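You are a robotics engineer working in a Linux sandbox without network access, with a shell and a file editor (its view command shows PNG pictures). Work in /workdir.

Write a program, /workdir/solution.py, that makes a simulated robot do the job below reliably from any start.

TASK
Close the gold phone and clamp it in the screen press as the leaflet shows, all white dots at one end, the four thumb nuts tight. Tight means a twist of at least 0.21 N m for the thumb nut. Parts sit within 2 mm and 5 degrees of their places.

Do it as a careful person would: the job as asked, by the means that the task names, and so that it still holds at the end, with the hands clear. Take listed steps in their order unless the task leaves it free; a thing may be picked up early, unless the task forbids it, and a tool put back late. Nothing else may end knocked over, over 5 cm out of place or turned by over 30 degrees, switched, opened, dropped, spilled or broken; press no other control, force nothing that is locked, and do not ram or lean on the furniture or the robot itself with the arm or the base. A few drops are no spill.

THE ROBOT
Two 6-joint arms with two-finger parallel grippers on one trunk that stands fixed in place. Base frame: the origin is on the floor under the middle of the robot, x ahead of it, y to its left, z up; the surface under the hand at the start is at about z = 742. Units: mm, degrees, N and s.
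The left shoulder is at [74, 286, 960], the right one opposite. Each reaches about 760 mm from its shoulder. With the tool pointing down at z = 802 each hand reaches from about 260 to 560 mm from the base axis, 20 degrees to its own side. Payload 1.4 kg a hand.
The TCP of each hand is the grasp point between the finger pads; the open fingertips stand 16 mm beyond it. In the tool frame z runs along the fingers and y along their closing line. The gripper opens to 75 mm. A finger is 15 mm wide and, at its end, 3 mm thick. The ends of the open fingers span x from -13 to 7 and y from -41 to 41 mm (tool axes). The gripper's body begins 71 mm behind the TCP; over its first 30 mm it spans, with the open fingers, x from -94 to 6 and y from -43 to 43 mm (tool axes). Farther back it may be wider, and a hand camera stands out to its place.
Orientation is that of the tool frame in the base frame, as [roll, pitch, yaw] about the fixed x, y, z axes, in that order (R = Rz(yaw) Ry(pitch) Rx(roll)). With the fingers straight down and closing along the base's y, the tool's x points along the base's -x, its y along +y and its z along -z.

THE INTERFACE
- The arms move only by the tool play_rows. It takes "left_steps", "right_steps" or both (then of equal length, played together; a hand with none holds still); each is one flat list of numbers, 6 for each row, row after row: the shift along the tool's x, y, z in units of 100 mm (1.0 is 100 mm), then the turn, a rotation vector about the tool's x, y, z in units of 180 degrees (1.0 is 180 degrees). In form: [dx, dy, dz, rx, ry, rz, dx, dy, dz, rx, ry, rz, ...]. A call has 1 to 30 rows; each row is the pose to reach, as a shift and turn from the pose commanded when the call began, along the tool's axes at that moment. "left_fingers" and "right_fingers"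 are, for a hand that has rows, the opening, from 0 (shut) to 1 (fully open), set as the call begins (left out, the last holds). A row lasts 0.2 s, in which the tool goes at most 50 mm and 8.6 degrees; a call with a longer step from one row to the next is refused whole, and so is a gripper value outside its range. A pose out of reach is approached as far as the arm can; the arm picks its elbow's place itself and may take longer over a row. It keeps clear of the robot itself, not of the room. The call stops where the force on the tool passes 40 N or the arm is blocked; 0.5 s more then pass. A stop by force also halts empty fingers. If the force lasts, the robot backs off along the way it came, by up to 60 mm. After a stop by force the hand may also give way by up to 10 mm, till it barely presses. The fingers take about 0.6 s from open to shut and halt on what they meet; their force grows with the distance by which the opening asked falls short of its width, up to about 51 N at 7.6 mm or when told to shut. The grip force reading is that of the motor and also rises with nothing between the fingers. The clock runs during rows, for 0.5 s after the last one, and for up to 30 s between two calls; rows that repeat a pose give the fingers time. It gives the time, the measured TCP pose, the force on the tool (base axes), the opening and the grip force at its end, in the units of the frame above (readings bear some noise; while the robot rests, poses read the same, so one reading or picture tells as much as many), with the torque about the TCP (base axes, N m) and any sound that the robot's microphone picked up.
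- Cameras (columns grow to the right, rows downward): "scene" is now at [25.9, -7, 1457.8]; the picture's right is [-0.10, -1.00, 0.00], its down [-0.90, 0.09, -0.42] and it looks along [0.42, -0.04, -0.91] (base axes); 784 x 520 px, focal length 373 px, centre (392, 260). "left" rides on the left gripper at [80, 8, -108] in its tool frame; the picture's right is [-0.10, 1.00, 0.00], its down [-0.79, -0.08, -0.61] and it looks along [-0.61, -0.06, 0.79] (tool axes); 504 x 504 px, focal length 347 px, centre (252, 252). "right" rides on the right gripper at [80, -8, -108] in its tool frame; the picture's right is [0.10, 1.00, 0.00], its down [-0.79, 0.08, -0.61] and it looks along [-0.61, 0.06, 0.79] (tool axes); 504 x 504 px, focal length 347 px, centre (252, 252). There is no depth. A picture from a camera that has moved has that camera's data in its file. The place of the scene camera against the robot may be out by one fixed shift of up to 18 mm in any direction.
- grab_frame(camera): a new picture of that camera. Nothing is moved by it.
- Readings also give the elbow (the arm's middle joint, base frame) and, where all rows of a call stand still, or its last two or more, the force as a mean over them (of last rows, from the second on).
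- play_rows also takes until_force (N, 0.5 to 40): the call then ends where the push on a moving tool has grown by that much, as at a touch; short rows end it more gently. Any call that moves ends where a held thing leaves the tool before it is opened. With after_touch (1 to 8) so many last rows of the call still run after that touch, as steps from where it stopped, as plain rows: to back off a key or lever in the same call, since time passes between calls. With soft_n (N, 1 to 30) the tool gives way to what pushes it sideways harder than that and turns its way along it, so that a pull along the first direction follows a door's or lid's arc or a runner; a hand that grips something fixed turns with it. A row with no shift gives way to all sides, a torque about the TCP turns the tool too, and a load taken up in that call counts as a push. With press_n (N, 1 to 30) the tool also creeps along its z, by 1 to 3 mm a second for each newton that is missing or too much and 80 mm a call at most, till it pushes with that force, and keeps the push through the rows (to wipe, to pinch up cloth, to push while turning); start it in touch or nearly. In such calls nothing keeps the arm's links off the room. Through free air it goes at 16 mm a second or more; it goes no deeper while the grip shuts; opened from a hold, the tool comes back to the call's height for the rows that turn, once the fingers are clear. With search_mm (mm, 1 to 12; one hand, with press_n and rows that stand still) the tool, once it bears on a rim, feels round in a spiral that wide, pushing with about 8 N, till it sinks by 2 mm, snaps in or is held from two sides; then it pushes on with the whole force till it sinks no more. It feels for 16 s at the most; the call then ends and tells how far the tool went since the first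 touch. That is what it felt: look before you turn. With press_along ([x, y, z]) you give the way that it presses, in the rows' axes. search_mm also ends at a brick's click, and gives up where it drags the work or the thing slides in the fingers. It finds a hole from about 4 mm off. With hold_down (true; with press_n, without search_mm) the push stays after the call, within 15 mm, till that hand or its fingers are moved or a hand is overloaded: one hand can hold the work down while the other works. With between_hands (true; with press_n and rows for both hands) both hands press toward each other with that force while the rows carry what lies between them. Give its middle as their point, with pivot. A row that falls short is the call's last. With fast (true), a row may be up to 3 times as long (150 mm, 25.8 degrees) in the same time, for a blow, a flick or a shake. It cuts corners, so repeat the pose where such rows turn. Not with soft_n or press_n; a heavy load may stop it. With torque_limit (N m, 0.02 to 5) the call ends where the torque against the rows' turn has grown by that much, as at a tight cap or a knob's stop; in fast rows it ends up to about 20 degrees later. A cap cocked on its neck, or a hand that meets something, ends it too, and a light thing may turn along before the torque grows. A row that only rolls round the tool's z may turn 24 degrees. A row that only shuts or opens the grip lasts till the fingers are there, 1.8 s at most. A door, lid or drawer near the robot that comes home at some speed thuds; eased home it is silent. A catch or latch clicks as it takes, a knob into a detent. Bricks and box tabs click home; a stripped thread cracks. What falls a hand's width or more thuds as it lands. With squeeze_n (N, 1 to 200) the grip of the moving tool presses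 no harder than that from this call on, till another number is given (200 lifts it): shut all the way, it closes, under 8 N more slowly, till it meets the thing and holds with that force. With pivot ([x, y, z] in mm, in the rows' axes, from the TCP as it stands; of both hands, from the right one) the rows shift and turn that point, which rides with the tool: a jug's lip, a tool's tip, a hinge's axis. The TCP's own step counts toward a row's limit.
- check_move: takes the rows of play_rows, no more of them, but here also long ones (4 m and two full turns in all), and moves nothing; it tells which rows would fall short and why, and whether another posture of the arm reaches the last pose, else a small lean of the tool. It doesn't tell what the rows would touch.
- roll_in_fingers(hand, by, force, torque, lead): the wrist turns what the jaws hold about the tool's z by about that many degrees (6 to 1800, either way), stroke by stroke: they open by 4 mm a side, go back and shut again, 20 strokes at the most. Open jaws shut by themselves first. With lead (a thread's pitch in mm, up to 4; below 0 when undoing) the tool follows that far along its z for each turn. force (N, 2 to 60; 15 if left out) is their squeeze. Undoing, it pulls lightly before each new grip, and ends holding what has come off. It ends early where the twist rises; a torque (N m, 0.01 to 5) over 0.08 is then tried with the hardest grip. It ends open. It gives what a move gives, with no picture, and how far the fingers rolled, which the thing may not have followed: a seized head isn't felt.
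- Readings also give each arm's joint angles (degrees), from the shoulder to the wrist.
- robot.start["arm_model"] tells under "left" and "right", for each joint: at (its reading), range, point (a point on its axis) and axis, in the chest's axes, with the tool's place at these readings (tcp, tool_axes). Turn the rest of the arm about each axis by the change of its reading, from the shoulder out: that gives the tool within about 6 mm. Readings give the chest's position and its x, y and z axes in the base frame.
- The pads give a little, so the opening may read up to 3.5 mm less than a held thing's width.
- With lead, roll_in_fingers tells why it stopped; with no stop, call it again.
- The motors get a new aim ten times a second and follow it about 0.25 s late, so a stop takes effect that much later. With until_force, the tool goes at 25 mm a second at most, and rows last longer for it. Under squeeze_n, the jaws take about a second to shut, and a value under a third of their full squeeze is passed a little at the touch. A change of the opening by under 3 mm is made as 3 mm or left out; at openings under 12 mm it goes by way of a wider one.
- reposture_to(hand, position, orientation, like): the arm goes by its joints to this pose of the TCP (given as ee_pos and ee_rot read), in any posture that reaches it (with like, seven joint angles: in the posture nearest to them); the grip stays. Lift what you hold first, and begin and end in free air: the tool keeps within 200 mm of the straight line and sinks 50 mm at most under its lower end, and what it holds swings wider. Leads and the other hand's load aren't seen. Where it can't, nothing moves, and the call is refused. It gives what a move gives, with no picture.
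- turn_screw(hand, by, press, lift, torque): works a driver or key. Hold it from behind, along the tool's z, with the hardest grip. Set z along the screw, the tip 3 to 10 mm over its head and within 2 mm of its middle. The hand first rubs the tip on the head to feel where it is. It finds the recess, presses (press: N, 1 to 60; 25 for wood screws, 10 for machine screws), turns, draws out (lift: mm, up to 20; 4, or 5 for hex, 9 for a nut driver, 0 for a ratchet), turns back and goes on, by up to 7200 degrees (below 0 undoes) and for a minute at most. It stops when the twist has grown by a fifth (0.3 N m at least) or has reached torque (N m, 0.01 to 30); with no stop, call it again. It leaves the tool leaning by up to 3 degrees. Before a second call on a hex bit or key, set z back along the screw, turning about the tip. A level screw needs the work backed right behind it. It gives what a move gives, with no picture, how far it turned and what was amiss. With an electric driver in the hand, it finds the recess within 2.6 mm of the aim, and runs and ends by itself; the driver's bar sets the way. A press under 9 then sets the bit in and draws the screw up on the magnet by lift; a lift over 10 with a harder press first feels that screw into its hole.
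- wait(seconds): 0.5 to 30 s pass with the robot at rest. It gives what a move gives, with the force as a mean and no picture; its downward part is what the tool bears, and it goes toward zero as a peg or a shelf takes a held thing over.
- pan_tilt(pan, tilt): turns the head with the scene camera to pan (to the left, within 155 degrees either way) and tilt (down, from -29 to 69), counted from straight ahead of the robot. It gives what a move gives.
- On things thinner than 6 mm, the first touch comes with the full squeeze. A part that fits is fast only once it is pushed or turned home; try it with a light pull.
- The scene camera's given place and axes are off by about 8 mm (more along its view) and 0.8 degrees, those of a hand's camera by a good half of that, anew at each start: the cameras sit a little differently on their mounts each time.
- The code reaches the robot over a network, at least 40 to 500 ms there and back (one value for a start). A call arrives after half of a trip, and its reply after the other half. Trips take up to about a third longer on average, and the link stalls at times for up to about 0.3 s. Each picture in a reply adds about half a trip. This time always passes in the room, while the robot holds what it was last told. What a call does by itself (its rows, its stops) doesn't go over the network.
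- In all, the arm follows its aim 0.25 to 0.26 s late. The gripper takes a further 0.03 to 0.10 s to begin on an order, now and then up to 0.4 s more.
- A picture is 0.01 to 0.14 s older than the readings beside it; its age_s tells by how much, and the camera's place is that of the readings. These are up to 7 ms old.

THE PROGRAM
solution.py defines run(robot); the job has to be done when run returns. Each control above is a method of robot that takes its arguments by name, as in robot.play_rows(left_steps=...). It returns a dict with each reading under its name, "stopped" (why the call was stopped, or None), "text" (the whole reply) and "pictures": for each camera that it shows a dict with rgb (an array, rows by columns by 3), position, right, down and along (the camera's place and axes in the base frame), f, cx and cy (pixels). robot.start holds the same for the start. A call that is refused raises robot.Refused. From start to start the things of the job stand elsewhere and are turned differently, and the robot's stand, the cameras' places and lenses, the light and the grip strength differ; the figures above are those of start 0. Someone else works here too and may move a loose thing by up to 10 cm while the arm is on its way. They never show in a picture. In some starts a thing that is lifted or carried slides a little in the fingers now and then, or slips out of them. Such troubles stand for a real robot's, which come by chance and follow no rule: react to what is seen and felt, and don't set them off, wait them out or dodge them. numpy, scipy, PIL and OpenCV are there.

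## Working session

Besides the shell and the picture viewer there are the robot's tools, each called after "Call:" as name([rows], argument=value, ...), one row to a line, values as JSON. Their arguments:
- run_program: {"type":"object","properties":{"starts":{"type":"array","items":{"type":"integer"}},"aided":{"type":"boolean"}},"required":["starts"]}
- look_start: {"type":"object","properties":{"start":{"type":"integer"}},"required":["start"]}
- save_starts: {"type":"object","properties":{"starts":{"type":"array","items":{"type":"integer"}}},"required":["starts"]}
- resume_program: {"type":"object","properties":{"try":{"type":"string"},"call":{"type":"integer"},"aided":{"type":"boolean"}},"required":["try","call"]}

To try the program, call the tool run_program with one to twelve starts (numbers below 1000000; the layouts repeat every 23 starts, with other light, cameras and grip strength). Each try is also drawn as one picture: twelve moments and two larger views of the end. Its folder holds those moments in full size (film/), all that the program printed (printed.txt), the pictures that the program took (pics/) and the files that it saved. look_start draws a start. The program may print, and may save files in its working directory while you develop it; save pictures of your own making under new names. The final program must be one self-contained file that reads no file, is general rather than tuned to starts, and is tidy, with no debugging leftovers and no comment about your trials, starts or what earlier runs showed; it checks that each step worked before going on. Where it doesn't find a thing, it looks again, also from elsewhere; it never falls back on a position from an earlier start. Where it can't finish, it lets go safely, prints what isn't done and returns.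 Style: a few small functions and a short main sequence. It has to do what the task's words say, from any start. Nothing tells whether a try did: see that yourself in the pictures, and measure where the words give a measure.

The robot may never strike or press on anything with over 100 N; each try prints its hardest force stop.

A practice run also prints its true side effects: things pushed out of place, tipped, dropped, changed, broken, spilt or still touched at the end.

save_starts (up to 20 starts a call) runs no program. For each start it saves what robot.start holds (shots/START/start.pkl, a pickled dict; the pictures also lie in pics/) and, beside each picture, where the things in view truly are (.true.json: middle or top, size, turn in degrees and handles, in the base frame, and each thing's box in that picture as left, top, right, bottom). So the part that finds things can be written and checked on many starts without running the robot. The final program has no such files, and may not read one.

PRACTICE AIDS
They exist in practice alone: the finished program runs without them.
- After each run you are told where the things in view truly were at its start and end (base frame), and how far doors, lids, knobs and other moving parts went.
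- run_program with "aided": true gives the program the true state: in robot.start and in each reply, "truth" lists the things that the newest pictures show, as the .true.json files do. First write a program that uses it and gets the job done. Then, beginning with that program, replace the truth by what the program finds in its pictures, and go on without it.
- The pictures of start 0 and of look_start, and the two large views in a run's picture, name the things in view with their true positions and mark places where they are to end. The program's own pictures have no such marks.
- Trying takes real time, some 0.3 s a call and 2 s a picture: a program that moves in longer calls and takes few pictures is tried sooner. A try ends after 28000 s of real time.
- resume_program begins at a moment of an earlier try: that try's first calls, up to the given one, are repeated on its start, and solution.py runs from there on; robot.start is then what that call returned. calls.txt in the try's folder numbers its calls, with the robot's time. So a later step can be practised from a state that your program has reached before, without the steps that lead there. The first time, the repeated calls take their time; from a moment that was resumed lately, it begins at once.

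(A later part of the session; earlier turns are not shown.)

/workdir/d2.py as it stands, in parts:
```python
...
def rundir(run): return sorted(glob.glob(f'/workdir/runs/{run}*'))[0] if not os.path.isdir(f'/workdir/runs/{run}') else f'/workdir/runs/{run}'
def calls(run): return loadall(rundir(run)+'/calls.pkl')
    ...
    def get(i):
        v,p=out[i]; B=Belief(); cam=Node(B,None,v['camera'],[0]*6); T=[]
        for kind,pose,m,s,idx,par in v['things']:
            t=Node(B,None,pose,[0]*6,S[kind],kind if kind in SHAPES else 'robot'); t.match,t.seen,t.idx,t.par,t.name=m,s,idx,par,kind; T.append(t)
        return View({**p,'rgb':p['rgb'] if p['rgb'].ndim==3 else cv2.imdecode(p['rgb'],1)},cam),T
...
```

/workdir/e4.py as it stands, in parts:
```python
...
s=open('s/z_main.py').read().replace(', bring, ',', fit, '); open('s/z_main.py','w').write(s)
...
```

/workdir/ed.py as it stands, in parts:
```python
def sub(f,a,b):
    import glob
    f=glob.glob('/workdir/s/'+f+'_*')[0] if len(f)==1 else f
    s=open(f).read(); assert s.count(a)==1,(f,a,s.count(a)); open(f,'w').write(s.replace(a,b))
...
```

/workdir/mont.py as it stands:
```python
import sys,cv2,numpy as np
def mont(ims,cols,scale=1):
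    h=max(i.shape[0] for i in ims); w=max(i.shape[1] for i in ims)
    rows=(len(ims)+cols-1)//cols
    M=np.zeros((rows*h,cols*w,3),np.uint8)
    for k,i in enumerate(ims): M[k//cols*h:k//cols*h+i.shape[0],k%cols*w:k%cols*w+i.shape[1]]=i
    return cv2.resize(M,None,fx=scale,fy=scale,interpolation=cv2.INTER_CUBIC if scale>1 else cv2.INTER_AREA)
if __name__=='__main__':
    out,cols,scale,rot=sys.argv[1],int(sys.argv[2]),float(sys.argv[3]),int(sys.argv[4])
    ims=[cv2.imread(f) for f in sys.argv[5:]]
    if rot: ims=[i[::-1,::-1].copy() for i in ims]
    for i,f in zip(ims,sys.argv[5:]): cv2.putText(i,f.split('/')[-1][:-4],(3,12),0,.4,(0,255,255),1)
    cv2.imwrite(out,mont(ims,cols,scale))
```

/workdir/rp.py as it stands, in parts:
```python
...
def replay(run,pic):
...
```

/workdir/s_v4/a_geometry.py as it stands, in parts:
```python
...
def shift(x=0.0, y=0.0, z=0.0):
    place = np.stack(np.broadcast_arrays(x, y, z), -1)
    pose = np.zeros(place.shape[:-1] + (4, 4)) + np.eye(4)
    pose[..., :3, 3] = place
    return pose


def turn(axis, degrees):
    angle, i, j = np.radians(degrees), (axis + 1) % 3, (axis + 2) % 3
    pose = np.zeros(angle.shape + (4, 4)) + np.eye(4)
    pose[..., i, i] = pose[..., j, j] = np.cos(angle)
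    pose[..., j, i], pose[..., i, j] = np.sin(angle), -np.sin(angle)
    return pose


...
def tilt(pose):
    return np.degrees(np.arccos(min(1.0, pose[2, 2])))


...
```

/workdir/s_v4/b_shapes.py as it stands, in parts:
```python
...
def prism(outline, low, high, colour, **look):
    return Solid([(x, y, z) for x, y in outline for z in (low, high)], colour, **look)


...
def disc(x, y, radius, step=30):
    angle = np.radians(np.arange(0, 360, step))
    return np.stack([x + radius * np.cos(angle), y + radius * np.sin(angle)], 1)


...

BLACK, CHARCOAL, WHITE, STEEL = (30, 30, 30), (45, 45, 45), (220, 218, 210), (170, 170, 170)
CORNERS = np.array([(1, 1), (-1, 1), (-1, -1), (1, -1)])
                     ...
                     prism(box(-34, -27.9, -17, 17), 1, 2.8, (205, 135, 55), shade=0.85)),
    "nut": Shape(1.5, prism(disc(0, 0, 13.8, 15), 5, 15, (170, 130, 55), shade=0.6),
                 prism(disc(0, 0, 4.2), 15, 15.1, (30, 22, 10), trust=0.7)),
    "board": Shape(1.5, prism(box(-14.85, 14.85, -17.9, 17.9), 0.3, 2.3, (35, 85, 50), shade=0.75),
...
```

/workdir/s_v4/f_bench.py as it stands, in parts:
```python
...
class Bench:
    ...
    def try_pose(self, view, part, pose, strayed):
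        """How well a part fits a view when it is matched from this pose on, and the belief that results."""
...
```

```bash
cd /workdir && cat s/g_plan.py
```

```text
# ---------------------------------------------------------------- planning

FINGER_BALLS = np.array([(4, 1, 13, 3), (-3, 1, 13, 3), (3, 2, 3, 4), (-9, 2, 3, 4), (1, 4, -10, 6), (-19, 4, -10, 6),
                         (-2, 8, -28, 10), (-32, 10, -28, 11), (-5, 12, -50, 15), (-40, 12, -50, 15),
                         (-78, 5, -55, 17)], float)
HAND_BALLS = np.array([*[(x, y, -80, 23) for x in (-12, -76) for y in (-27, 27)], (-44, 0, -115, 36),
                       (88, 0, -120, 24), (45, 0, -100, 15)], float)
ARM_BALLS = {3: np.array([(-30, 0, z, 45) for z in (60, 130, 200)], float),
             4: np.array([(0, 0, 0, 50), (0, 0, 74, 42), (-62, 0, 74, 45), (-50, 0, 25, 40)], float)}
TIP_HEIGHT = {"screen": -0.7, "plate": 8.0, "nut": 4.0}
ROUND_WIDTH = {"plate": 27.5, "nut": 28.0}
DECK_SPACE = ((-200, -440, 800), (160, 440, 900))
WALL, LIFT, MOST_FOLD, DETOUR, AWKWARD = -319.0, 32.0, 204.0, 1.5, 3.0


def block(pose, low, high):
    """An obstacle box, as the pose that maps the room into it and its half size."""
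    low, high = np.array(low, float), np.array(high, float)
    return inv(pose @ shift(*(low + high) / 2)), (high - low) / 2


def balls(frames, opening, load=None):
    """Centres and radii of the balls that cover an arm and the part in its hand."""
    hand = [(FINGER_BALLS + (0, opening / 2, 0, 0)) * (1, way, 1, 1) for way in (1, -1)] + [HAND_BALLS]
    if load:
        hand.append(np.c_[apply(inv(load.parent.pose) @ load.pose, load.shape.grid(5, 3, 2)), np.full(15, 3)])
    groups = {**ARM_BALLS, 7: np.vstack(hand)}
    return (np.concatenate([apply(frames[link], group[:, :3]) for link, group in groups.items()], -2),
            np.concatenate([group[:, 3] for group in groups.values()]))


def part_blocks(bench, skip, roomy):
    """The press and the loose parts. `roomy` fills the space between the studs."""
    base = bench.base.pose
    blocks = [block(base, (-90, -61, 0), (90, 61, STUD_TOP if roomy else 8)),
              *[block(base @ shift(*stud), (-4, -4, 0), (4, 4, STUD_TOP - 8)) for stud in STUDS],
              *[block(base @ shift(*corner * (57, 24)), (-10, -10, 0), (10, 10, GUIDE_TOP)) for corner in CORNERS
                if skip and skip.kind in ("pad", "phone")]]
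    blocks += [block(bench.rails.pose, rail.corners.min(0), rail.corners.max(0)) for rail in bench.rails.shape.solids]
    for part in bench.parts[1:]:
        if part is not skip and (part.parent is bench.room or part.kind in ROUND_WIDTH):
            corners = np.vstack([solid.corners for solid in part.shape.solids])
            bodies = [solid.corners for solid in part.shape.solids[:2]] if part.kind == "plate" else [corners]
            blocks += [block(part.pose, body.min(0) - (0, 0, 10), body.max(0) - (0, 0, 2.5)) for body in bodies]
    return blocks


def obstacles(bench, arm, skip=None, roomy=False):
    """Bench, wall, leaflet, the robot's deck and shoulder, the other arm and the parts."""
    mat, other = bench.mat.pose, arm.other
    centres, radii = balls(other.frames(np.array(PARKED[other.side])), FULL_OPENING)
    return [block(mat, (-205, -330, -99), (500, 900, -7)), block(mat, (-205, 300, -9), (200, 900, 25)),
            block(mat, (-900, -600, -99), (900, WALL, 900)),
            block(mat @ shift(x=180) @ turn(Y, 27), (0, -330, 0), (200, 900, 300)),
            block(np.eye(4), *DECK_SPACE), block(shift(*SHOULDER[arm.side]), (-50, -50, -60), (50, 50, 100)),
            block(np.eye(4), (centres - radii[:, None]).min(0), (centres + radii[:, None]).max(0)),
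            *part_blocks(bench, skip, roomy)]


def clearance(blocks, centres, radii):
    least = np.full(centres.shape[:-2], np.inf)
    for into, half in blocks:
        beyond = np.abs(apply(into, centres)) - half
        distance = norm(np.maximum(beyond, 0), axis=-1) + np.minimum(beyond.max(-1), 0)
        least = np.minimum(least, (distance - radii).min(-1))
    return least


def elbow_room(arm, blocks, joints, opening, load=None):
    """An arm's clearance. The robot itself keeps off its deck by the bare readings, so these count too."""
    as_read = clearance([block(np.eye(4), *DECK_SPACE)], *balls(chained(link_steps(arm.side, joints)), opening))
    return np.minimum(clearance(blocks, *balls(arm.frames(joints), opening, load)), as_read - 5)


def strain(arm, blocks, poses, opening, wanted_gap=6.0):
    """How awkward each tool pose is; infinite where the arm cannot be there."""
    joints = arm.solve(poses, 3)
    margin = np.minimum(joints - JOINT_LOW, JOINT_HIGH - joints)
    cost = (np.maximum(0, 1 - margin / (8, 8, 8, 8, 30, 8)) ** 2).sum(-1) + (joints[..., 4] / 70) ** 2
    cost += (np.maximum(0, 55 - joints[..., 2]) / 45) ** 2
    gap, possible = np.full(cost.shape, -1.0), (margin > 0).all(-1)
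    gap[possible] = elbow_room(arm, blocks, joints[possible], opening)
    return np.where(gap > 0, cost + 2 * np.maximum(0, 1 - gap / wanted_gap) ** 2, np.inf)


def raised(arm, pose, height):
    """Joint angles over a pose; where the arm is too short for that, it swings up from the shoulder."""
    joints = arm.solve(shift(z=height) @ pose)
    if (joints > JOINT_LOW - 1).all() and (joints < JOINT_HIGH + 1).all():
        return joints
    reach = norm(pose[:2, 3] - SHOULDER[arm.side][:2]) - CRANK
    return arm.solve(pose) - (0, np.degrees(height / reach), 0, 0, 0, 0)


def vantage(bench, arm, pose):
    """Joint angles, on the way to a pose, at which the hand's camera has a good view of what is there."""
    azimuth, lean, distance, short = combinations(range(0, 360, 20), range(-12, 37, 12), (70, 100, 135, 170), (0, 50, 100))
    poses = shift(*pose[:3, 3]) @ turn(Z, azimuth) @ turn(Y, 180 - lean) @ shift(short, 0, -distance)
    over_deck = np.maximum(0, 230 - (poses @ arm.camera.local)[:, 0, 3])
    cost = (strain(arm, obstacles(bench, arm, roomy=True), poses, arm.opening, 30) + over_deck / 30 + short / 70
            + np.abs(lean) / 50 + np.abs(distance - 100) / 200 + norm(poses[:, :3, 1] - pose[:3, 1], axis=1) / 2)
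    dev_log("vantage", cost.min(), azimuth[cost.argmin()], lean[cost.argmin()], distance[cost.argmin()], short[cost.argmin()])  #DEV
    return arm.solve(poses[cost.argmin()]) if np.isfinite(cost.min()) else raised(arm, pose, LIFT)


def route(bench, arm, goal, load=None, wanted_gap=22.0):
    """Joint angles that lead to a goal, with the hand lifted and drawn in as far as the obstacles need."""
    share = np.linspace(0, 1, 25)
    rise, fold, ramp, delay = combinations((0, 3, 6, 10, 15, 22, 32, 45), (0, 0.7, 1.3, 1.9), (0.17, 0.5), (0, 0.15))
    ahead = np.clip((share - delay[:, None]) / (1 - 2 * delay[:, None]), 0, 1)
    bulge = np.minimum(1, np.minimum(share, 1 - share) / ramp[:, None]) * rise[:, None]
    lift = np.outer(fold, (0, 0, 1, -1, 0, 0)) + (0, -1, 0, 1, 0, 0)
    paths = arm.joints + ahead[..., None] * (goal - arm.joints) + bulge[..., None] * lift[:, None]
    paths = np.clip(paths, JOINT_LOW - 2, JOINT_HIGH + 1)
    paths[..., 3] = np.minimum(paths[..., 3], MOST_FOLD - paths[..., 2])
    gap = elbow_room(arm, obstacles(bench, arm, load, roomy=True), paths, arm.opening, load)
    steps = norm(np.diff(balls(arm.frames(paths), arm.opening, load)[0], axis=1), axis=-1).max(-1)
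    cost = (steps * (1 + 30 * np.maximum(0, 1 - np.minimum(gap[:, 1:], gap[:, :-1]) / wanted_gap) ** 2)).sum(1)
    best = cost.argmin()
    dev_log("route", rise[best], fold[best], gap[best].min(), gap[best, [0, -1]])  #DEV
    if gap[best].min() < min(0, gap[best, 0], gap[best, -1]) - 2:
        raise Trouble(f"the {arm.side} arm has no free way")
    bends = norm(np.diff(paths[best], 2, axis=0), axis=1) > 1e-6
    return [*paths[best, 1:-1][bends], goal]


def leaning_holds(offset, height, azimuth, lean):
    """Tool poses whose lowest fingertip corner is at a height, leaning away from the camera."""
    tip = np.where(lean > 0, 7, -5) * np.sin(np.radians(lean))
    return shift(offset, 0, height + tip) @ turn(Z, azimuth) @ turn(Y, 180.0 - lean) @ shift(z=-16)


def holds_on(part):
    """Tool poses, in a part's frame, that hold it across its width, and how poor a hold each one is."""
    step = {"nut": 15, "plate": 30, "board": 90}.get(part.kind, 180)
    spare = part.shape.half[0] - 14
    offsets = np.linspace(-spare, spare, 7) if step == 180 else (0,)
    offset, azimuth, lean = combinations(offsets, np.arange(0, 360, step), np.arange(-24, 49, 8))
    height = 1.5 if (part.kind, part.parent.kind) == ("screen", "phone") else TIP_HEIGHT.get(part.kind, 0.0)
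    blind = np.cos(np.radians(azimuth)) ** 2 * (part.kind == "plate")
    return leaning_holds(offset, height, azimuth, lean), (offset / 50) ** 2 + ((lean - 4) / 30) ** 2 + blind


def width_in(part, hold):
    """A part's width between the fingers."""
    return ROUND_WIDTH.get(part.kind) or 2 * part.shape.half[np.abs(hold[:2, 1]).argmax()]


def free_spots(bench, part, count=90):
    """Poses on the mat with room round the part."""
    x, y, angle = combinations(np.arange(-160, 161, 16), np.arange(-260, 261, 20), np.arange(0, 360, 15))
    spots = shift(x, y, 0) @ turn(Z, angle)
    outline = part.shape.grid(9, 5, 1)
    spots = bench.mat.pose @ spots[(np.abs(apply(spots, outline))[..., :2] < bench.mat.shape.half - 4).all((1, 2))]
    spots = np.random.default_rng(len(spots)).permutation(spots)[:5000]
    gap = clearance(part_blocks(bench, part, roomy=True), apply(spots, outline), 0)
    return spots[np.argsort(-np.minimum(gap, 22), kind="stable")[:min(count, (gap > 8).sum())]]


def efforts(bench, part, poses, spare):
    """How awkward it is to hold a part, by pose, arm and hold, with the fingers open by `spare` more than it needs."""
    holds, poor = holds_on(part)
    width = max(width_in(part, hold) for hold in holds)
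    return np.stack([strain(arm, obstacles(bench, arm, part), poses[:, None] @ holds, width + spare)
                     for arm in bench.arms], 1) + poor / 2


def least_effort(bench, part):
    return efforts(bench, part, part.pose[None], 10).min()


def plan_transfer(bench, part, parent, places, tried):
    """Arm, hold, parent and place for the next move of a part: one of its places, or a spot for a better hold."""
    holds, taking = holds_on(part)[0], efforts(bench, part, part.pose[None], 10)
    for arm, hold in tried:
        taking[0, bench.arms.index(arm)] += 0.2 * (norm((holds - hold)[:, :3, :3], axis=(1, 2)) < 0.7)
    placing = efforts(bench, part, parent.pose @ places, 4) * (1 if part.kind == "nut" else 3)
    stops, costs = places, taking + placing
    if costs.min() > taking.min() + placing.min() + DETOUR or not np.isfinite(costs.min()):
        spots = free_spots(bench, part)
        there = efforts(bench, part, spots, 14)
        onward = np.minimum((there + placing.min(0)).min((1, 2)), there.min((1, 2)) + placing.min() + 3 * DETOUR)
        stops, costs = np.vstack([stops, spots]), np.vstack([costs, taking + there + onward[:, None, None] + DETOUR])
    if not np.isfinite(costs.min()):
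        raise Trouble(f"the {part.kind} cannot be brought to its place")
    stop, arm, hold = np.unravel_index(costs.argmin(), costs.shape)
    dev_log("plan", part.kind, bench.arms[arm].side, "direct" if stop < len(places) else "via", "off %.0f az %.0f lean %.0f" % (holds[hold][0, 3], heading(holds[hold]), 180 - tilt(holds[hold])), taking.min(), placing.min(), costs.min(), bench.arms[arm].solve(part.pose @ holds[hold]).round(), bench.arms[arm].solve((parent.pose if stop < len(places) else np.eye(4)) @ stops[stop] @ holds[hold]).round())  #DEV
    return bench.arms[arm], holds[hold], parent if stop < len(places) else bench.room, stops[stop]


def pushes_on(part):
    """Points just outside a part's outline, the shifts of a fingertip from there, and where each leaves the part."""
    side, along, slant, length, gap = combinations(range(0, 360, 90), (-0.7, 0, 0.7), range(-40, 41, 20), (25, 45), (12, 20))
    outward, sideways = np.moveaxis(turn(Z, side)[:, :3, :2], -1, 0)
    level = levelled(part.pose, part.pose[2, 3] - 2)
    points = apply(level, (outward + along[:, None] * sideways) * (*part.shape.half, 0))
    ways = -(level @ turn(Z, side + slant))[:, :3, 0]
    levers, moves = points - level[:3, 3], ways * length[:, None]
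    spin = np.cross(levers, moves)[:, 2] / ((levers ** 2).sum(1) + 0.35 * (part.shape.half ** 2).sum())
    ends = shift(*(points + moves).T) @ turn(Z, np.degrees(spin)) @ shift(*-points.T) @ part.pose
    return points - gap[:, None] * ways, moves + (gap[:, None] - 2) * ways, ends


def pointing(bearing):
    """Poses of the shut hand, leaning out along about this bearing, with its lowest corner at the origin."""
    azimuth, lean, roll = combinations(range(-24, 25, 12), (15, 35, 47, 54, 61), (-90, -65, -40, 0, 40, 65, 90))
    hands = turn(Z, bearing + azimuth) @ turn(Y, 180 - lean) @ turn(Z, roll)
    tips = apply(hands, combinations((7, -5), (2, -2), (16,)).T)
    return shift(*-tips[np.arange(len(tips)), tips[..., 2].argmin(1)].T) @ hands


def remoteness(bench, part, poses):
    """How awkward a part is to hold at each pose, how far it is from easy reach and how near the wall."""
    reach = np.min([norm(poses[:, :3, 3] - shoulder, axis=1) for shoulder in SHOULDER.values()], 0)
    by_wall = np.maximum(0, WALL + 80 - (inv(bench.mat.pose) @ poses)[:, Y, 3])
    return np.minimum(efforts(bench, part, poses, 10).min((1, 2)), 6) + np.abs(reach - 450) / 15 + by_wall / 30


def plan_push(bench, part):
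    """The cost of the best push that makes a part easier to hold, and its arm, start in the part's frame and shift."""
    starts, moves, ends = pushes_on(part)
    gains = remoteness(bench, part, part.pose[None]) - remoteness(bench, part, ends)
    crowded = np.maximum(0, 4 - clearance(obstacles(bench, bench.arms[0], part), apply(ends, part.shape.grid(9, 5, 1)), 0))
    least, plan = np.inf, None
    for arm in bench.arms:
        before, after = obstacles(bench, arm), obstacles(bench, arm, part)
        for k in np.flatnonzero((gains > 0.3) & [bench.on_bench(end, margin=20) for end in ends]):
            hands = shift(*starts[k]) @ pointing(bearing_of(arm.side, starts[k]))
            riding_up = np.minimum(0, hands[:, :3, 2] @ moves[k]) / norm(moves[k])
            cost = (strain(arm, before, hands, 0) + strain(arm, after, shift(*moves[k]) @ hands, 0)
                    + 2 * riding_up ** 2 + crowded[k] / 3 - gains[k])
            if cost.min() < least:
                least, plan = cost.min(), (arm, inv(part.pose) @ hands[cost.argmin()], moves[k])
                note = (arm.side, least, gains[k], crowded[k], apply(inv(part.pose), starts[k]), moves[k], heading(ends[k]), 180 - tilt(hands[cost.argmin()]), arm.solve(hands[cost.argmin()]).round(), riding_up[cost.argmin()])  #DEV
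    dev_log("push", part.kind, *(note if plan else ["none"]))  #DEV
    return least, plan


def in_the_way(bench, part, push_cost):
    """The nearest loose part, if any, without which this one could be held, or pushed much more easily."""
    loose = [other for other in bench.parts[1:] if other is not part and other.parent is bench.room]
    for other in sorted(loose, key=lambda other: norm(other.pose[:3, 3] - part.pose[:3, 3]))[:3]:
        saved = bench.belief.save()
        other.hang(bench.room, NOWHERE, EXACT)
        helps = least_effort(bench, part) < AWKWARD or plan_push(bench, part)[0] < push_cost - DETOUR
        bench.belief.restore(saved)
        if helps:
            return other
    return None
```

```bash
cd /workdir; cat zoom.py | head -30; grep -n "vantage" -A2 runs/029_start6/log.txt | grep " pic .*nut" | tail -4 | cut -c1-140; python3 - <<'E' 2>&1 | tail -20
from d2 import *
import collections
for run in sorted(glob.glob('runs/02[3-9]_start*')):
    seen=collections.OrderedDict()
    for nm,kw,r,n in calls(run[5:]):
        if nm!='wait': continue
        for t in r.get('truth') or []:
            if 'tablet' in t['name'] or 'leaflet' in t['name']: continue
            if abs(t.get('tilt',0))>30: seen.setdefault((t['name'].split()[-1],int(round(t['tilt']/10)*10)),n)
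    if seen: print(run[5:],dict(seen))
E
```

```text
"""zoom.py kind size cols run:pic ... : raw + overlay close-ups round a part"""
from d2 import *
kind,size,cols=sys.argv[1],int(sys.argv[2]),int(sys.argv[3]); ims=[]; G={}
for a in sys.argv[4:]:
    run,i=a.split(':'); G.setdefault(run,None); G[run]=G[run] or static(run); v,T=G[run](int(i))
    t=max([t for t in T if t.name==kind],key=lambda t:t.seen)
    p=v.project(apply(t.pose,np.vstack([s.corners for s in t.shape.solids])))[0]; c=(p.min(0)+p.max(0))/2; r=np.ptp(p,axis=0).max()/2+12; s=size/(2*r)
    M=np.array([[s,0,size/2-s*c[0]],[0,s,size/2-s*c[1]]])
    im=cv2.warpAffine(v.rgb[:,:,::-1].astype(np.uint8),M,(size,size),flags=cv2.INTER_CUBIC); im=(255*(im/max(100,np.percentile(im,99.5))).clip(0,1)**.7).astype(np.uint8)
    E=Edges(v,T,[t],1,3)
    if len(E.owner):
        off,q=E.nearest(np.zeros(len(E.owner)),1)
        for pp,o,qq in zip(E.pixels@M[:,:2].T+M[:,2],off,q): cv2.circle(im,(int(round(pp[0])),int(round(pp[1]))),1,(0,255,0) if abs(o)<1.3 and qq>.5 else (255,0,255),-1)
    cv2.putText(im,a+' %.2f'%t.match,(4,16),0,.5,(0,255,255),1); ims.append(im)
cv2.imwrite('/workdir/pics/m.png',mont(ims,cols))
682-[451 911s]   pic 107 mat:0.68/14 robot:0.86/44 robot:0.85/53 plate:0.98/81 nut:0.78/81 nut:0.97/6
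835-[587 1224s]   pic 124 mat:0.91/15 robot:0.93/41 robot:0.89/43 base:0.78/65 plate:0.75/73 nut:1.00/79
956-[684 1445s]   pic 138 mat:0.95/14 robot:0.92/52 robot:0.88/53 nut:0.98/75 nut:0.98/75
1043-[762 1631s]   pic 149 mat:0.94/12 robot:0.91/53 robot:0.93/53 nut:1.00/75
023_start11 {('nut', 180): 637}
027_start6 {('board', 40): 221}
028_start13 {('nut', 40): 543}
029_start6 {('nut', 180): 381}
```

```bash
cd /workdir && python3 zoom.py nut 300 4 029_start6:95 029_start6:96 029_start6:98 029_start6:101 029_start6:124 029_start6:125 029_start6:149 029_start6:107 2>&1 | tail -3
```

```text
(no output)
```

View /workdir/pics/m.png

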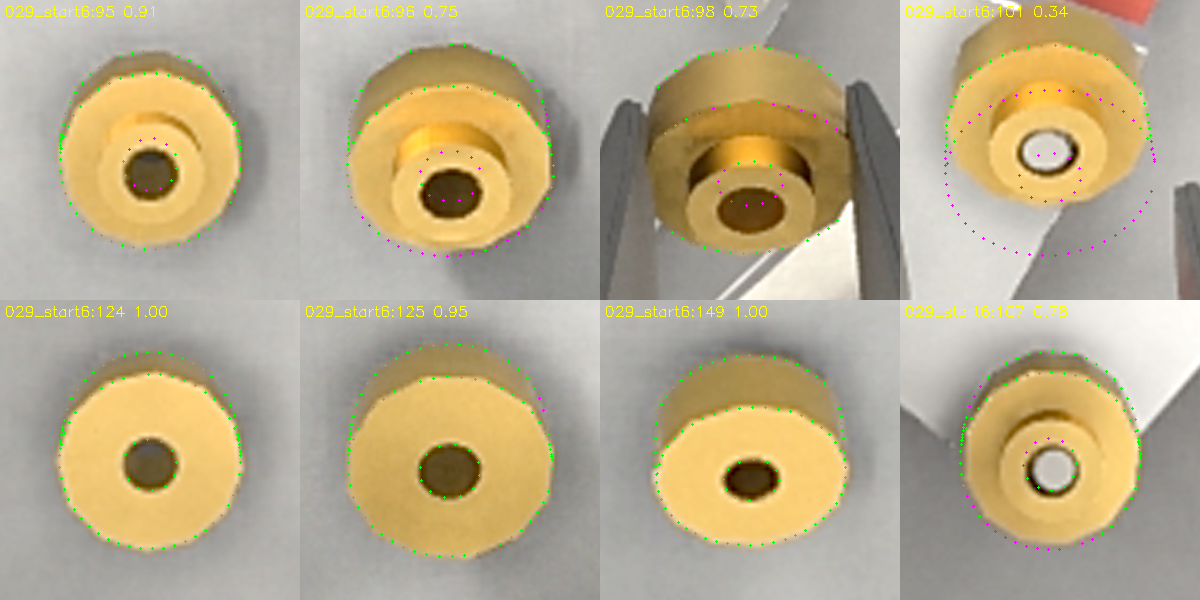

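```bash
cd /workdir; sed -n 1,200p s/d_vision.py; cat rp.py
```

```text
# ---------------------------------------------------------------- matching shapes to a picture

CHANNELS = np.float32([[0.3, 0.5, 0.2], [1.0, -1.0, 0.0], [0.5, 0.5, -1.0]])
WIDE = ((4, 16), (2, 6), (1, 4), (1, 3))
NEAR = ((2, 9), (1, 4), (1, 3))
FINE = ((1, 6), (1, 3))
SHINY = ("plate", "screen", "nut")
GOOD_MATCH, SURE_MATCH, WELL_SEEN = 0.45, 0.65, 15


def cast(things, camera, slopes):
    """Colour, depth and index of the thing that each ray from a camera meets first."""
    rays = np.c_[slopes.reshape(-1, 2), np.ones(slopes.size // 2)]
    u, v = rays[:, 0].copy(), rays[:, 1].copy()
    colour, depth, owner = np.full(rays.shape, 150.0), np.full(len(rays), np.inf), np.full(len(rays), -1)
    for index, thing in enumerate(things):
        eye = inv(thing.pose) @ camera
        back = inv(eye)
        for solid in thing.shape.solids:
            corners = apply(back, solid.corners)
            at = corners[:, :2] / np.maximum(corners[:, 2:], 1e-3)
            low, high = (at.min(0), at.max(0)) if corners[:, 2].min() > 1 else ((-9, -9), (9, 9))
            near = np.flatnonzero((u >= low[0]) & (u <= high[0]) & (v >= low[1]) & (v <= high[1]))
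            if not len(near) or corners[:, 2].max() < 1:
                continue
            slope = rays[near] @ (solid.planes[:, :3] @ eye[:3, :3]).T + 1e-12
            reach = -(solid.planes @ eye[:, 3]) / slope
            entry = np.where(slope < 0, reach, -np.inf)
            first = entry.max(1)
            hit = (first < np.where(slope > 0, reach, np.inf).min(1)) & (first > 0) & (first < depth[near])
            near = near[hit]
            colour[near], depth[near], owner[near] = solid.colours[entry[hit].argmax(1)], first[hit], index
    shape = slopes.shape[:-1]
    return (colour @ CHANNELS.T).reshape(*shape, 3), depth.reshape(shape), owner.reshape(shape)


def tops(things, points):
    """The height of these things, seen from far above, at each point."""
    sky = shift(*points.reshape(-1, 3).mean(0)[:2], 1e5) @ turn(X, 180.0)
    rays = apply(inv(sky), points)
    return np.maximum(1e5 - cast(things, sky, rays[..., :2] / rays[..., 2:])[1], SURFACE - 2)


def resting(shape, pose, supports):
    """The pose in which a shape comes to lie on what is under it."""
    foot = shape.grid(27, 9, 0) * (*(1 - 2.5 / shape.half), 0)
    heights = tops(supports, apply(levelled(pose, SURFACE), foot))
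    along, across, height = linprog((0, 0, 1), -(foot + (0, 0, 1)), -heights, bounds=(None, None)).x
    return levelled(pose, height) @ turn(Y, -np.degrees(np.arctan(along))) @ turn(X, np.degrees(np.arctan(across)))


class View:
    """A picture, in brightness and two colour differences, and the node of its camera."""

    def __init__(self, picture, camera):
        rgb = picture["rgb"].astype(np.float32)
        self.camera, self.focal = camera, picture["f"]
        self.centre, self.size = np.array([picture["cx"], picture["cy"]]) - 0.5, np.array(rgb.shape[1::-1])
        self.rgb = rgb  #DEV
        some = rgb[::6, ::6].reshape(-1, 3) + 1
        tint = some / some.mean(1, keepdims=True)
        grey = np.median(tint[np.ptp(tint, axis=1) <= max(0.35, np.ptp(tint, axis=1).min())], 0)
        image = rgb / grey @ CHANNELS.T
        self.levels = {step: cv2.GaussianBlur(image, (0, 0), blur) for step, blur in ((1, 0.6), (2, 1.6), (4, 3.4))}

    def project(self, points):
        local = apply(inv(self.camera.pose), points)
        return local[..., :2] / np.maximum(local[..., 2:], 1e-3) * self.focal + self.centre, local[..., 2]

    def inside(self, pixels, border=0):
        return ((pixels > border) & (pixels < self.size - 1 - border)).all(-1)

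    def sample(self, pixels, step=1):
        u, v = np.moveaxis(np.clip(pixels, -1e4, 1e4).astype(np.float32), -1, 0)
        return cv2.remap(self.levels[step], u, v, cv2.INTER_LINEAR, borderMode=cv2.BORDER_REPLICATE)

    def cast(self, things, pixels):
        return cast(things, self.camera.pose, (pixels - self.centre) / self.focal)

    def shows_face(self, things, part):
        """Whether most of a part's upper face is in sight, and not edge on."""
        pixels = self.project(apply(part.pose, part.shape.grid(7, 5, part.shape.face) * (0.8, 0.8, 1)))[0]
        own = [index for index, thing in enumerate(things) if thing is part or thing.rests_on(part)]
        eye = apply(inv(part.pose), self.camera.pose[:3, 3])
        return eye[Z] > 0.35 * norm(eye) and (self.inside(pixels) & np.isin(self.cast(things, pixels)[2], own)).mean() > 0.5

    def shows_reversed(self, things, part):
        """Whether the mark of a part shows at the other end than it should."""
        mark = part.shape.solids[1].corners.mean(0) + 0.6 * combinations((-1, 1), (-1, 1), (0,)).T
        pixels = self.project(apply(part.pose, [mark, mark * (-1, -1, 1)]))[0]
        colour, _, owner = self.cast(things, pixels)
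        expected, seen = (np.subtract(*pair.mean(1)) for pair in (colour, self.sample(pixels)))
        shown = self.inside(pixels).all() and (owner == things.index(part)).all()
        return shown and seen @ expected < -0.35 * expected @ expected


class Edges:
    """The edge points that a view should show, and how well the picture matches at offsets across each."""

    def __init__(self, view, things, wanted, step, reach):
        self.step, self.offsets = step, np.arange(-2 * reach, 2 * reach + 1) * step / 2
        self.gather(view, wanted)
        self.keep(view.inside(self.pixels, 3 * step) & (self.depth > 20))
        self.keep(view.cast(things, self.pixels)[1] > self.depth - 0.3)
        self.expect(view, things, wanted)
        if len(self.owner):
            self.compare(view, reach)

    def keep(self, mask):
        for name in ("owner", "shiny", "weight", "pixels", "depth", "normal", "jacobian"):
            setattr(self, name, getattr(self, name)[mask])

    def gather(self, view, wanted):
        columns = [self.outline(view, thing) for thing in wanted]
        self.owner = np.repeat(np.arange(len(wanted)), [len(column[0]) for column in columns])
        self.shiny = np.array([thing.kind in SHINY for thing in wanted])[self.owner]
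        *plain, blocks = zip(*columns)
        self.pixels, self.depth, self.normal, self.weight = map(np.concatenate, plain)
        self.jacobian = block_diag(*blocks)

    def outline(self, view, thing):
        """Pixel, depth, normal, weight and shift per twist for a thing's silhouette and sharp edges."""
        pose, rows = inv(view.camera.pose) @ thing.pose, thing.shape.samples
        sight = inv(pose)[:3, 3] - rows[:, :3]
        one, other = (sight * rows[:, 6:9]).sum(1) > 0, (sight * rows[:, 9:12]).sum(1) > 0
        rows = rows[(one != other) | (one & ((rows[:, 6:9] * rows[:, 9:12]).sum(1) < 0.5))][::self.step]
        local, direction = apply(pose, rows[:, :3]), rows[:, 3:6] @ pose[:3, :3].T
        depth = np.maximum(local[:, 2:], 1)
        flat = local[:, :2] / depth
        along = direction[:, :2] - flat * direction[:, 2:]
        length = norm(along, axis=1) + 1e-9
        normal = along[:, ::-1] * (1, -1) / length[:, None]
        pull = np.c_[normal, -(flat * normal).sum(1)] * view.focal / depth @ pose[:3, :3]
        weight = rows[:, 12] * np.minimum(1, length * np.minimum(1, view.focal / depth[:, 0]))
        jacobian = np.c_[pull, np.radians(np.cross(rows[:, :3], pull))]
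        return flat * view.focal + view.centre, depth[:, 0], normal, weight, jacobian

    def expect(self, view, things, wanted):
        across = np.arange(-9.5, 10) * self.step / 2
        colour, _, owner = view.cast(things, self.pixels[:, None] + across[:, None] * self.normal[:, None])
        slope = np.diff(colour, axis=1)
        contrast = norm(slope[:, 9], axis=1)
        masks = [index for index, thing in enumerate(things) if thing.kind == "robot" and thing not in wanted]
        good = (contrast > 12) & ~np.isin(owner, masks).any(1)
        self.weight = self.weight * np.minimum(1, contrast / 70) ** 2
        self.keep(good)
        self.pattern = gaussian_filter1d(slope[good], 2.2, axis=1, mode="constant")[:, 3:-3]

    def compare(self, view, reach):
        """Correlates with the pattern; on shiny things also with reversed brightness, at colour edges by hue alone."""
        across = np.arange(-2 * reach - 6.5, 2 * reach + 7) * self.step / 2
        line = self.pixels[:, None] + across[:, None] * self.normal[:, None]
        along = (self.normal[:, ::-1] * (1, -1))[:, None] * self.step
        slope = np.diff(sum(view.sample(line + k * along, self.step) for k in (-1.3, 0, 1.3)) / 3, axis=1)
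        window = np.exp(-0.5 * (np.arange(-6, 7) / 4.0) ** 2)
        slide = np.lib.stride_tricks.sliding_window_view
        cross = np.einsum("nsck,nkc->nsc", slide(slope, 13, axis=1), self.pattern * window[:, None])
        own, seen = (window @ self.pattern ** 2)[:, None], slide(slope ** 2, 13, axis=1) @ window

        def correlation(weights):
            size = np.abs(weights)
            return cross @ weights / np.sqrt((own @ size + 4) * ((seen + 0.06 * own) @ size + 4))

        self.score = np.max([correlation((1, 1, 1)), 0.8 * correlation((-1, 1, 1)) * self.shiny[:, None],
                             0.9 * correlation((0, 1, 1)) * (own @ (0, 1, 1) > 250)], 0)

    def rough(self, prior):
        """The offsets, within a few sigma of the prior, that lay the most edges on good matches."""
        rng = np.random.default_rng(0)
        pick = rng.permutation(len(self.owner))[:350]
        modes, sizes, _ = np.linalg.svd(self.jacobian @ np.linalg.cholesky(prior), full_matrices=False)
        modes = (modes * sizes)[:, :10]
        count = modes.shape[1]
        mean, spread = np.zeros(count), np.eye(count)
        for width in (9, 7, 5, 5, 3, 1):
            table = np.pad(maximum_filter1d(np.clip(self.score[pick], 0, 1) ** 3, width, axis=1), ((0, 0), (1, 1)))
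            tries = np.vstack([mean, rng.multivariate_normal(mean, spread, 1200)])
            cell = np.clip((tries @ modes[pick].T - self.offsets[0]) * 2 / self.step + 1.5, 0, table.shape[1] - 1)
            gain = table[np.arange(len(pick)), cell.astype(int)] @ self.weight[pick] / self.weight[pick].sum()
            best = tries[np.argsort(0.003 * (tries ** 2).sum(1) - gain)[:50]]
            mean, spread = best[:4].mean(0), np.cov(best.T) + 1e-5 * np.eye(count)
        return modes @ best[0]

    def nearest(self, expected, width):
        """Offset and quality of the best match near the expected offset of each edge."""
        score, rows = self.score, np.arange(len(self.score))
        peak = (score[:, 1:-1] >= score[:, :-2]) & (score[:, 1:-1] > score[:, 2:])
        distance = (self.offsets[1:-1] - expected[:, None]) / width
        k = (np.clip(score[:, 1:-1], 0, 1) ** 2 * peak / (1 + distance ** 2)).argmax(1) + 1
        a, b, c = score[rows, k - 1], score[rows, k], score[rows, k + 1]
        fraction = np.clip(0.5 * (a - c) / np.minimum(a - 2 * b + c, -1e-9), -0.5, 0.5)
        return self.offsets[k] + fraction * self.step / 2, np.clip((b - 0.4) / 0.35, 0, 1) * peak[rows, k - 1]

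    def fit(self, prior, moved, expected, weight):
        """Robust least squares. Gives the gain, the pull on the prior and how well each edge matches."""
        for width in np.array([2.0, 1.4, 1.0, 0.7, 0.7]) * self.step:
            offset, quality = self.nearest(expected, 1.5 * width)
            trust = weight * quality / (1 + ((offset - expected) / width) ** 2) ** 2 / self.step ** 2
"""replay helper: bench as logged at a picture"""
from d2 import *
class R0:
    start=pickle.load(open('/workdir/shots/0/start.pkl','rb'))
_G={}
def replay(run,pic):
    if run not in _G: _G.clear(); _G[run]=static(run),{c[3]:c[2].get('truth') for c in calls(run)}
    g,TR=_G[run]; v,p=g.raw[pic]; b=Bench(R0); N=b.belief.nodes
    for kind,pose,m,s,idx,par in sorted(v['things'],key=lambda t:t[0]!='phone' and t[0]!='base' and t[0]!='palm'):
        if par is None: continue
        P=b.room if kind=='palm' else N[par]; N[idx].hang(P,inv(P.pose)@pose,EXACT); N[idx].match,N[idx].seen=m,s
    rgb=p['rgb'] if p['rgb'].ndim==3 else cv2.imdecode(p['rgb'],1)
    cam=b.head if rgb.shape[1]>600 else min(b.arms,key=lambda a:norm(a.tool.pose[:3,3]-v['camera'][:3,3])).camera
    cam.hang(cam.parent,inv(cam.parent.pose)@v['camera'],EXACT)
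    return b,View({**p,'rgb':rgb},cam),TR[v['call']]
```

```bash
cd /workdir && sed -n 1,60p s/b_shapes.py; sed -n 22,80p s/a_geometry.py
```

```text
# ---------------------------------------------------------------- shapes

class Solid:
    """A convex body of one colour. Upright faces are darker by `shade`; `trust` weighs its edges."""

    def __init__(self, corners, colour, shade=0.65, trust=1.0):
        self.corners, self.trust = np.array(corners, float), trust
        hull = ConvexHull(self.corners)
        self.planes, face = np.unique(hull.equations.round(6) + 0.0, axis=0, return_inverse=True)
        face, normals = face.ravel(), self.planes[:, :3]
        self.colours = np.outer(shade + (1 - shade) * np.abs(normals[:, 2]), colour)
        self.edges = [(*self.corners[np.delete(hull.simplices[i], k)], normals[face[i]], normals[face[j]])
                      for i, near in enumerate(hull.neighbors) for k, j in enumerate(near) if face[i] < face[j]]

    def samples(self, spacing):
        """Rows of point, edge direction, the two face normals and weight."""
        printed = np.ptp(self.corners[:, 2]) < 0.25
        for a, b, one, other in self.edges:
            length = norm(b - a)
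            if self.trust and length > 0.3 and not (printed and max(one[2], other[2]) < 0.9):
                count, weight = max(1, round(length / spacing)), self.trust * min(1, length / spacing)
                for k in range(count):
                    yield [*(a + (b - a) * (k + 0.5) / count), *((b - a) / length), *one, *other, weight]


class Shape:
    """Solids that move as one: the main body, the mark that tells its ends apart, and the rest."""

    def __init__(self, spacing, *solids):
        self.solids = solids
        self.samples = np.array([row for solid in solids for row in solid.samples(spacing)]).reshape(-1, 13)
        self.half, self.face = solids[0].corners.max(0)[:2], solids[0].corners[:, 2].max()
        self.top = max(solid.corners[:, 2].max() for solid in solids)

    def grid(self, along, across, height):
        """Points spread over its outline."""
        return combinations(np.linspace(-1, 1, along), np.linspace(-1, 1, across), (1,)).T * (*self.half, height)


def prism(outline, low, high, colour, **look):
    return Solid([(x, y, z) for x, y in outline for z in (low, high)], colour, **look)


def box(x0, x1, y0, y1):
    return np.array([(x0, y0), (x1, y0), (x1, y1), (x0, y1)], float)


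def disc(x, y, radius, step=30):
    angle = np.radians(np.arange(0, 360, step))
    return np.stack([x + radius * np.cos(angle), y + radius * np.sin(angle)], 1)


def rounded(length, width, radius):
    angle = np.radians([90 * corner + 30 * k for corner in range(4) for k in range(4)])
    middles = np.repeat(CORNERS, 4, 0) * (np.array([length, width]) / 2 - radius)
    return middles + radius * np.stack([np.cos(angle), np.sin(angle)], 1)



class Trouble(Exception):
    """A step did not work out."""


# ---------------------------------------------------------------- poses, singly or in stacks

def shift(x=0.0, y=0.0, z=0.0):
    place = np.stack(np.broadcast_arrays(x, y, z), -1)
    pose = np.zeros(place.shape[:-1] + (4, 4)) + np.eye(4)
    pose[..., :3, 3] = place
    return pose


def turn(axis, degrees):
    angle, i, j = np.radians(degrees), (axis + 1) % 3, (axis + 2) % 3
    pose = np.zeros(angle.shape + (4, 4)) + np.eye(4)
    pose[..., i, i] = pose[..., j, j] = np.cos(angle)
    pose[..., j, i], pose[..., i, j] = np.sin(angle), -np.sin(angle)
    return pose


def apply(pose, points):
    place = pose[:3, 3] if pose.ndim == 2 else pose[..., None, :3, 3]
    return np.asarray(points, float) @ pose[..., :3, :3].swapaxes(-1, -2) + place


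def to_twist(pose):
    return np.r_[pose[:3, 3], np.degrees(Rotation.from_matrix(pose[:3, :3]).as_rotvec())]


def from_axes(axes, place):
    pose = shift(*place)
    pose[:3, :3] = axes
    return pose


def from_twist(twist):
    return from_axes(cv2.Rodrigues(np.radians(twist[3:]))[0], twist[:3])


def heading(pose):
    return np.degrees(np.arctan2(pose[1, 0], pose[0, 0]))


def tilt(pose):
    return np.degrees(np.arccos(min(1.0, pose[2, 2])))


def bearing_of(side, points):
    x, y, _ = np.moveaxis(points - np.array(SHOULDER[side]), -1, 0)
    return np.degrees(np.arctan2(y, x))


def levelled(pose, height):
    return shift(*pose[:2, 3], height) @ turn(Z, heading(pose))


def combinations(*choices):
```

```bash
cd /workdir && python3 - <<'E' 2>&1 | tail
from ed import *
sub('b','''                 prism(disc(0, 0, 4.2), 15, 15.1, (30, 22, 10), trust=0.7)),''','''                 *[prism(disc(0, 0, 4.2), z, z + 0.1, (30, 22, 10), trust=0.7) for z in (15, -0.1)],
                 prism(disc(0, 0, 7.5), 0, 5, BRASS, shade=0.7, trust=0.7)),''')
sub('b','prism(disc(0, 0, 13.8, 15), 5, 15, (170, 130, 55), shade=0.6)','prism(disc(0, 0, 13.8, 15), 5, 15, BRASS, shade=0.6)')
sub('b','BLACK, CHARCOAL, WHITE, STEEL = (30, 30, 30), (45, 45, 45), (220, 218, 210), (170, 170, 170)','BLACK, CHARCOAL, WHITE, STEEL, BRASS = (30, 30, 30), (45, 45, 45), (220, 218, 210), (170, 170, 170), (170, 130, 55)')
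sub('b','''*[prism(disc(0, 0, 4.2), z, z + 0.1, (30, 22, 10), trust=0.7) for z in (15, -0.1)],''','''prism(disc(0, 0, 4.2), -0.1, 15.1, (30, 22, 10), trust=0.7),''')
E
sed -n 200,225p s/d_vision.py
cat > t24.py <<'E'
from rp import *
import re
def test(run,pics):
    out=[]
    for pic in pics:
        b,v,T=replay(run,pic)
        N=[p for p in b.parts if p.kind=='nut' and p.parent is b.room and p.seen>15]
        if not N: continue
        n=min(N,key=lambda p:norm(p.pose[:2,3]-v.camera.parent.pose[:2,3]))
        P=n.pose; ms=[]
        for pose in (P,P@shift(z=15)@turn(X,180.)):
            m,bel=b.try_pose(v,n,pose,False); s=bel[1][b.belief.nodes.index(n)]; q=s['local']@s['error']; ms.append(m)
        out.append('%d:%.2f/%.2f'%(pic,*ms)+('(t%d z%.1f)'%(tilt(q),q[2,3]-P[2,3]) if ms[1]>ms[0]-.03 else ''))
    print(run,' '.join(out),flush=True)
for run in sys.argv[1:]:
    L=[l for l in open(rundir(run)+'/log.txt')]; pics=[]
    for i,l in enumerate(L):
        if 'plan nut' in l: pics+=[int(m.split(' pic ')[1].split()[0]) for m in L[i:i+9] if ' pic ' in m]
    test(run,sorted(set(pics)))
E
python3 t24.py 029_start6 029_start0 029_start3 029_start22 029_start19 2>&1 | tail
```

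```text
            trust = weight * quality / (1 + ((offset - expected) / width) ** 2) ** 2 / self.step ** 2
            information = self.jacobian.T @ (self.jacobian * trust[:, None])
            damping = inv(np.eye(len(prior)) + information @ prior)
            pull = damping @ (self.jacobian.T @ (trust * offset) + information @ moved)
            expected = self.jacobian @ (prior @ pull - moved)
        return damping @ information, pull, quality * (np.abs(offset - expected) < 1.3 * self.step)


def align(view, things, wanted, schedule):
    """Updates the belief so that the edges of `wanted` fit the picture, and notes how well each one does."""
    belief = view.camera.belief
    total, counted, learnt = np.zeros(len(belief.cov)), np.ones(len(wanted)), 0.0
    jitter = np.diag(np.tile(np.square([0.15, 0.15, 0.3, 0.3, 0.3, 0.15]), len(wanted)))
    for thing in wanted:
        thing.seen = thing.match = 0.0
    for step, reach in schedule:
        edges = Edges(view, things, wanted, step, reach)
        if len(edges.owner) < 10:
            continue
        relative = np.vstack([thing.jacobian(thing.pose) - view.camera.jacobian(thing.pose) for thing in wanted])
        lever = belief.cov @ relative.T
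        prior = relative @ lever + jitter
        expected = edges.rough(prior) if (step, reach) == schedule[0] else np.zeros(len(edges.owner))
        gain, pull, good = edges.fit(prior, relative @ total, expected, edges.weight * counted[edges.owner])
        belief.nudge(lever @ pull - total)
        total, learnt = lever @ pull, lever @ gain @ lever.T
029_start6 88:1.00/0.79 89:0.00/0.00(t179 z15.0) 91:0.96/0.79 92:0.96/0.77 95:0.92/0.90(t179 z14.8) 96:0.74/0.86(t179 z15.4) 102:0.99/0.80 103:1.00/0.77 105:0.60/0.92(t178 z9.9) 107:0.88/0.94(t177 z12.5) 108:0.81/0.73 124:1.00/0.82 125:0.95/0.75 138:0.98/0.78 139:0.97/0.76 149:0.99/0.79 150:0.98/0.78
029_start0 87:0.95/0.81 88:0.97/0.77 96:0.98/0.77 97:0.96/0.74 105:1.00/0.81 106:0.99/0.78 116:1.00/0.78 117:0.84/0.42 120:0.96/0.56 121:0.99/0.91
029_start3 84:0.95/0.77 85:0.93/0.67 93:0.91/0.75 94:0.90/0.72 104:0.95/0.74 105:0.96/0.74 113:0.96/0.70 114:0.92/0.61
029_start22 98:0.98/0.77 99:0.97/0.69 107:0.98/0.79 108:0.99/0.79 116:0.98/0.78 117:0.97/0.78 121:0.95/0.79 122:0.90/0.70 133:0.97/0.71 134:0.70/0.32 138:0.94/0.68 139:0.83/0.49
029_start19 77:0.98/0.79 78:1.00/0.79 86:0.88/0.78 87:0.95/0.77 97:0.99/0.77 98:0.97/0.76 108:0.98/0.77 109:0.97/0.71
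```

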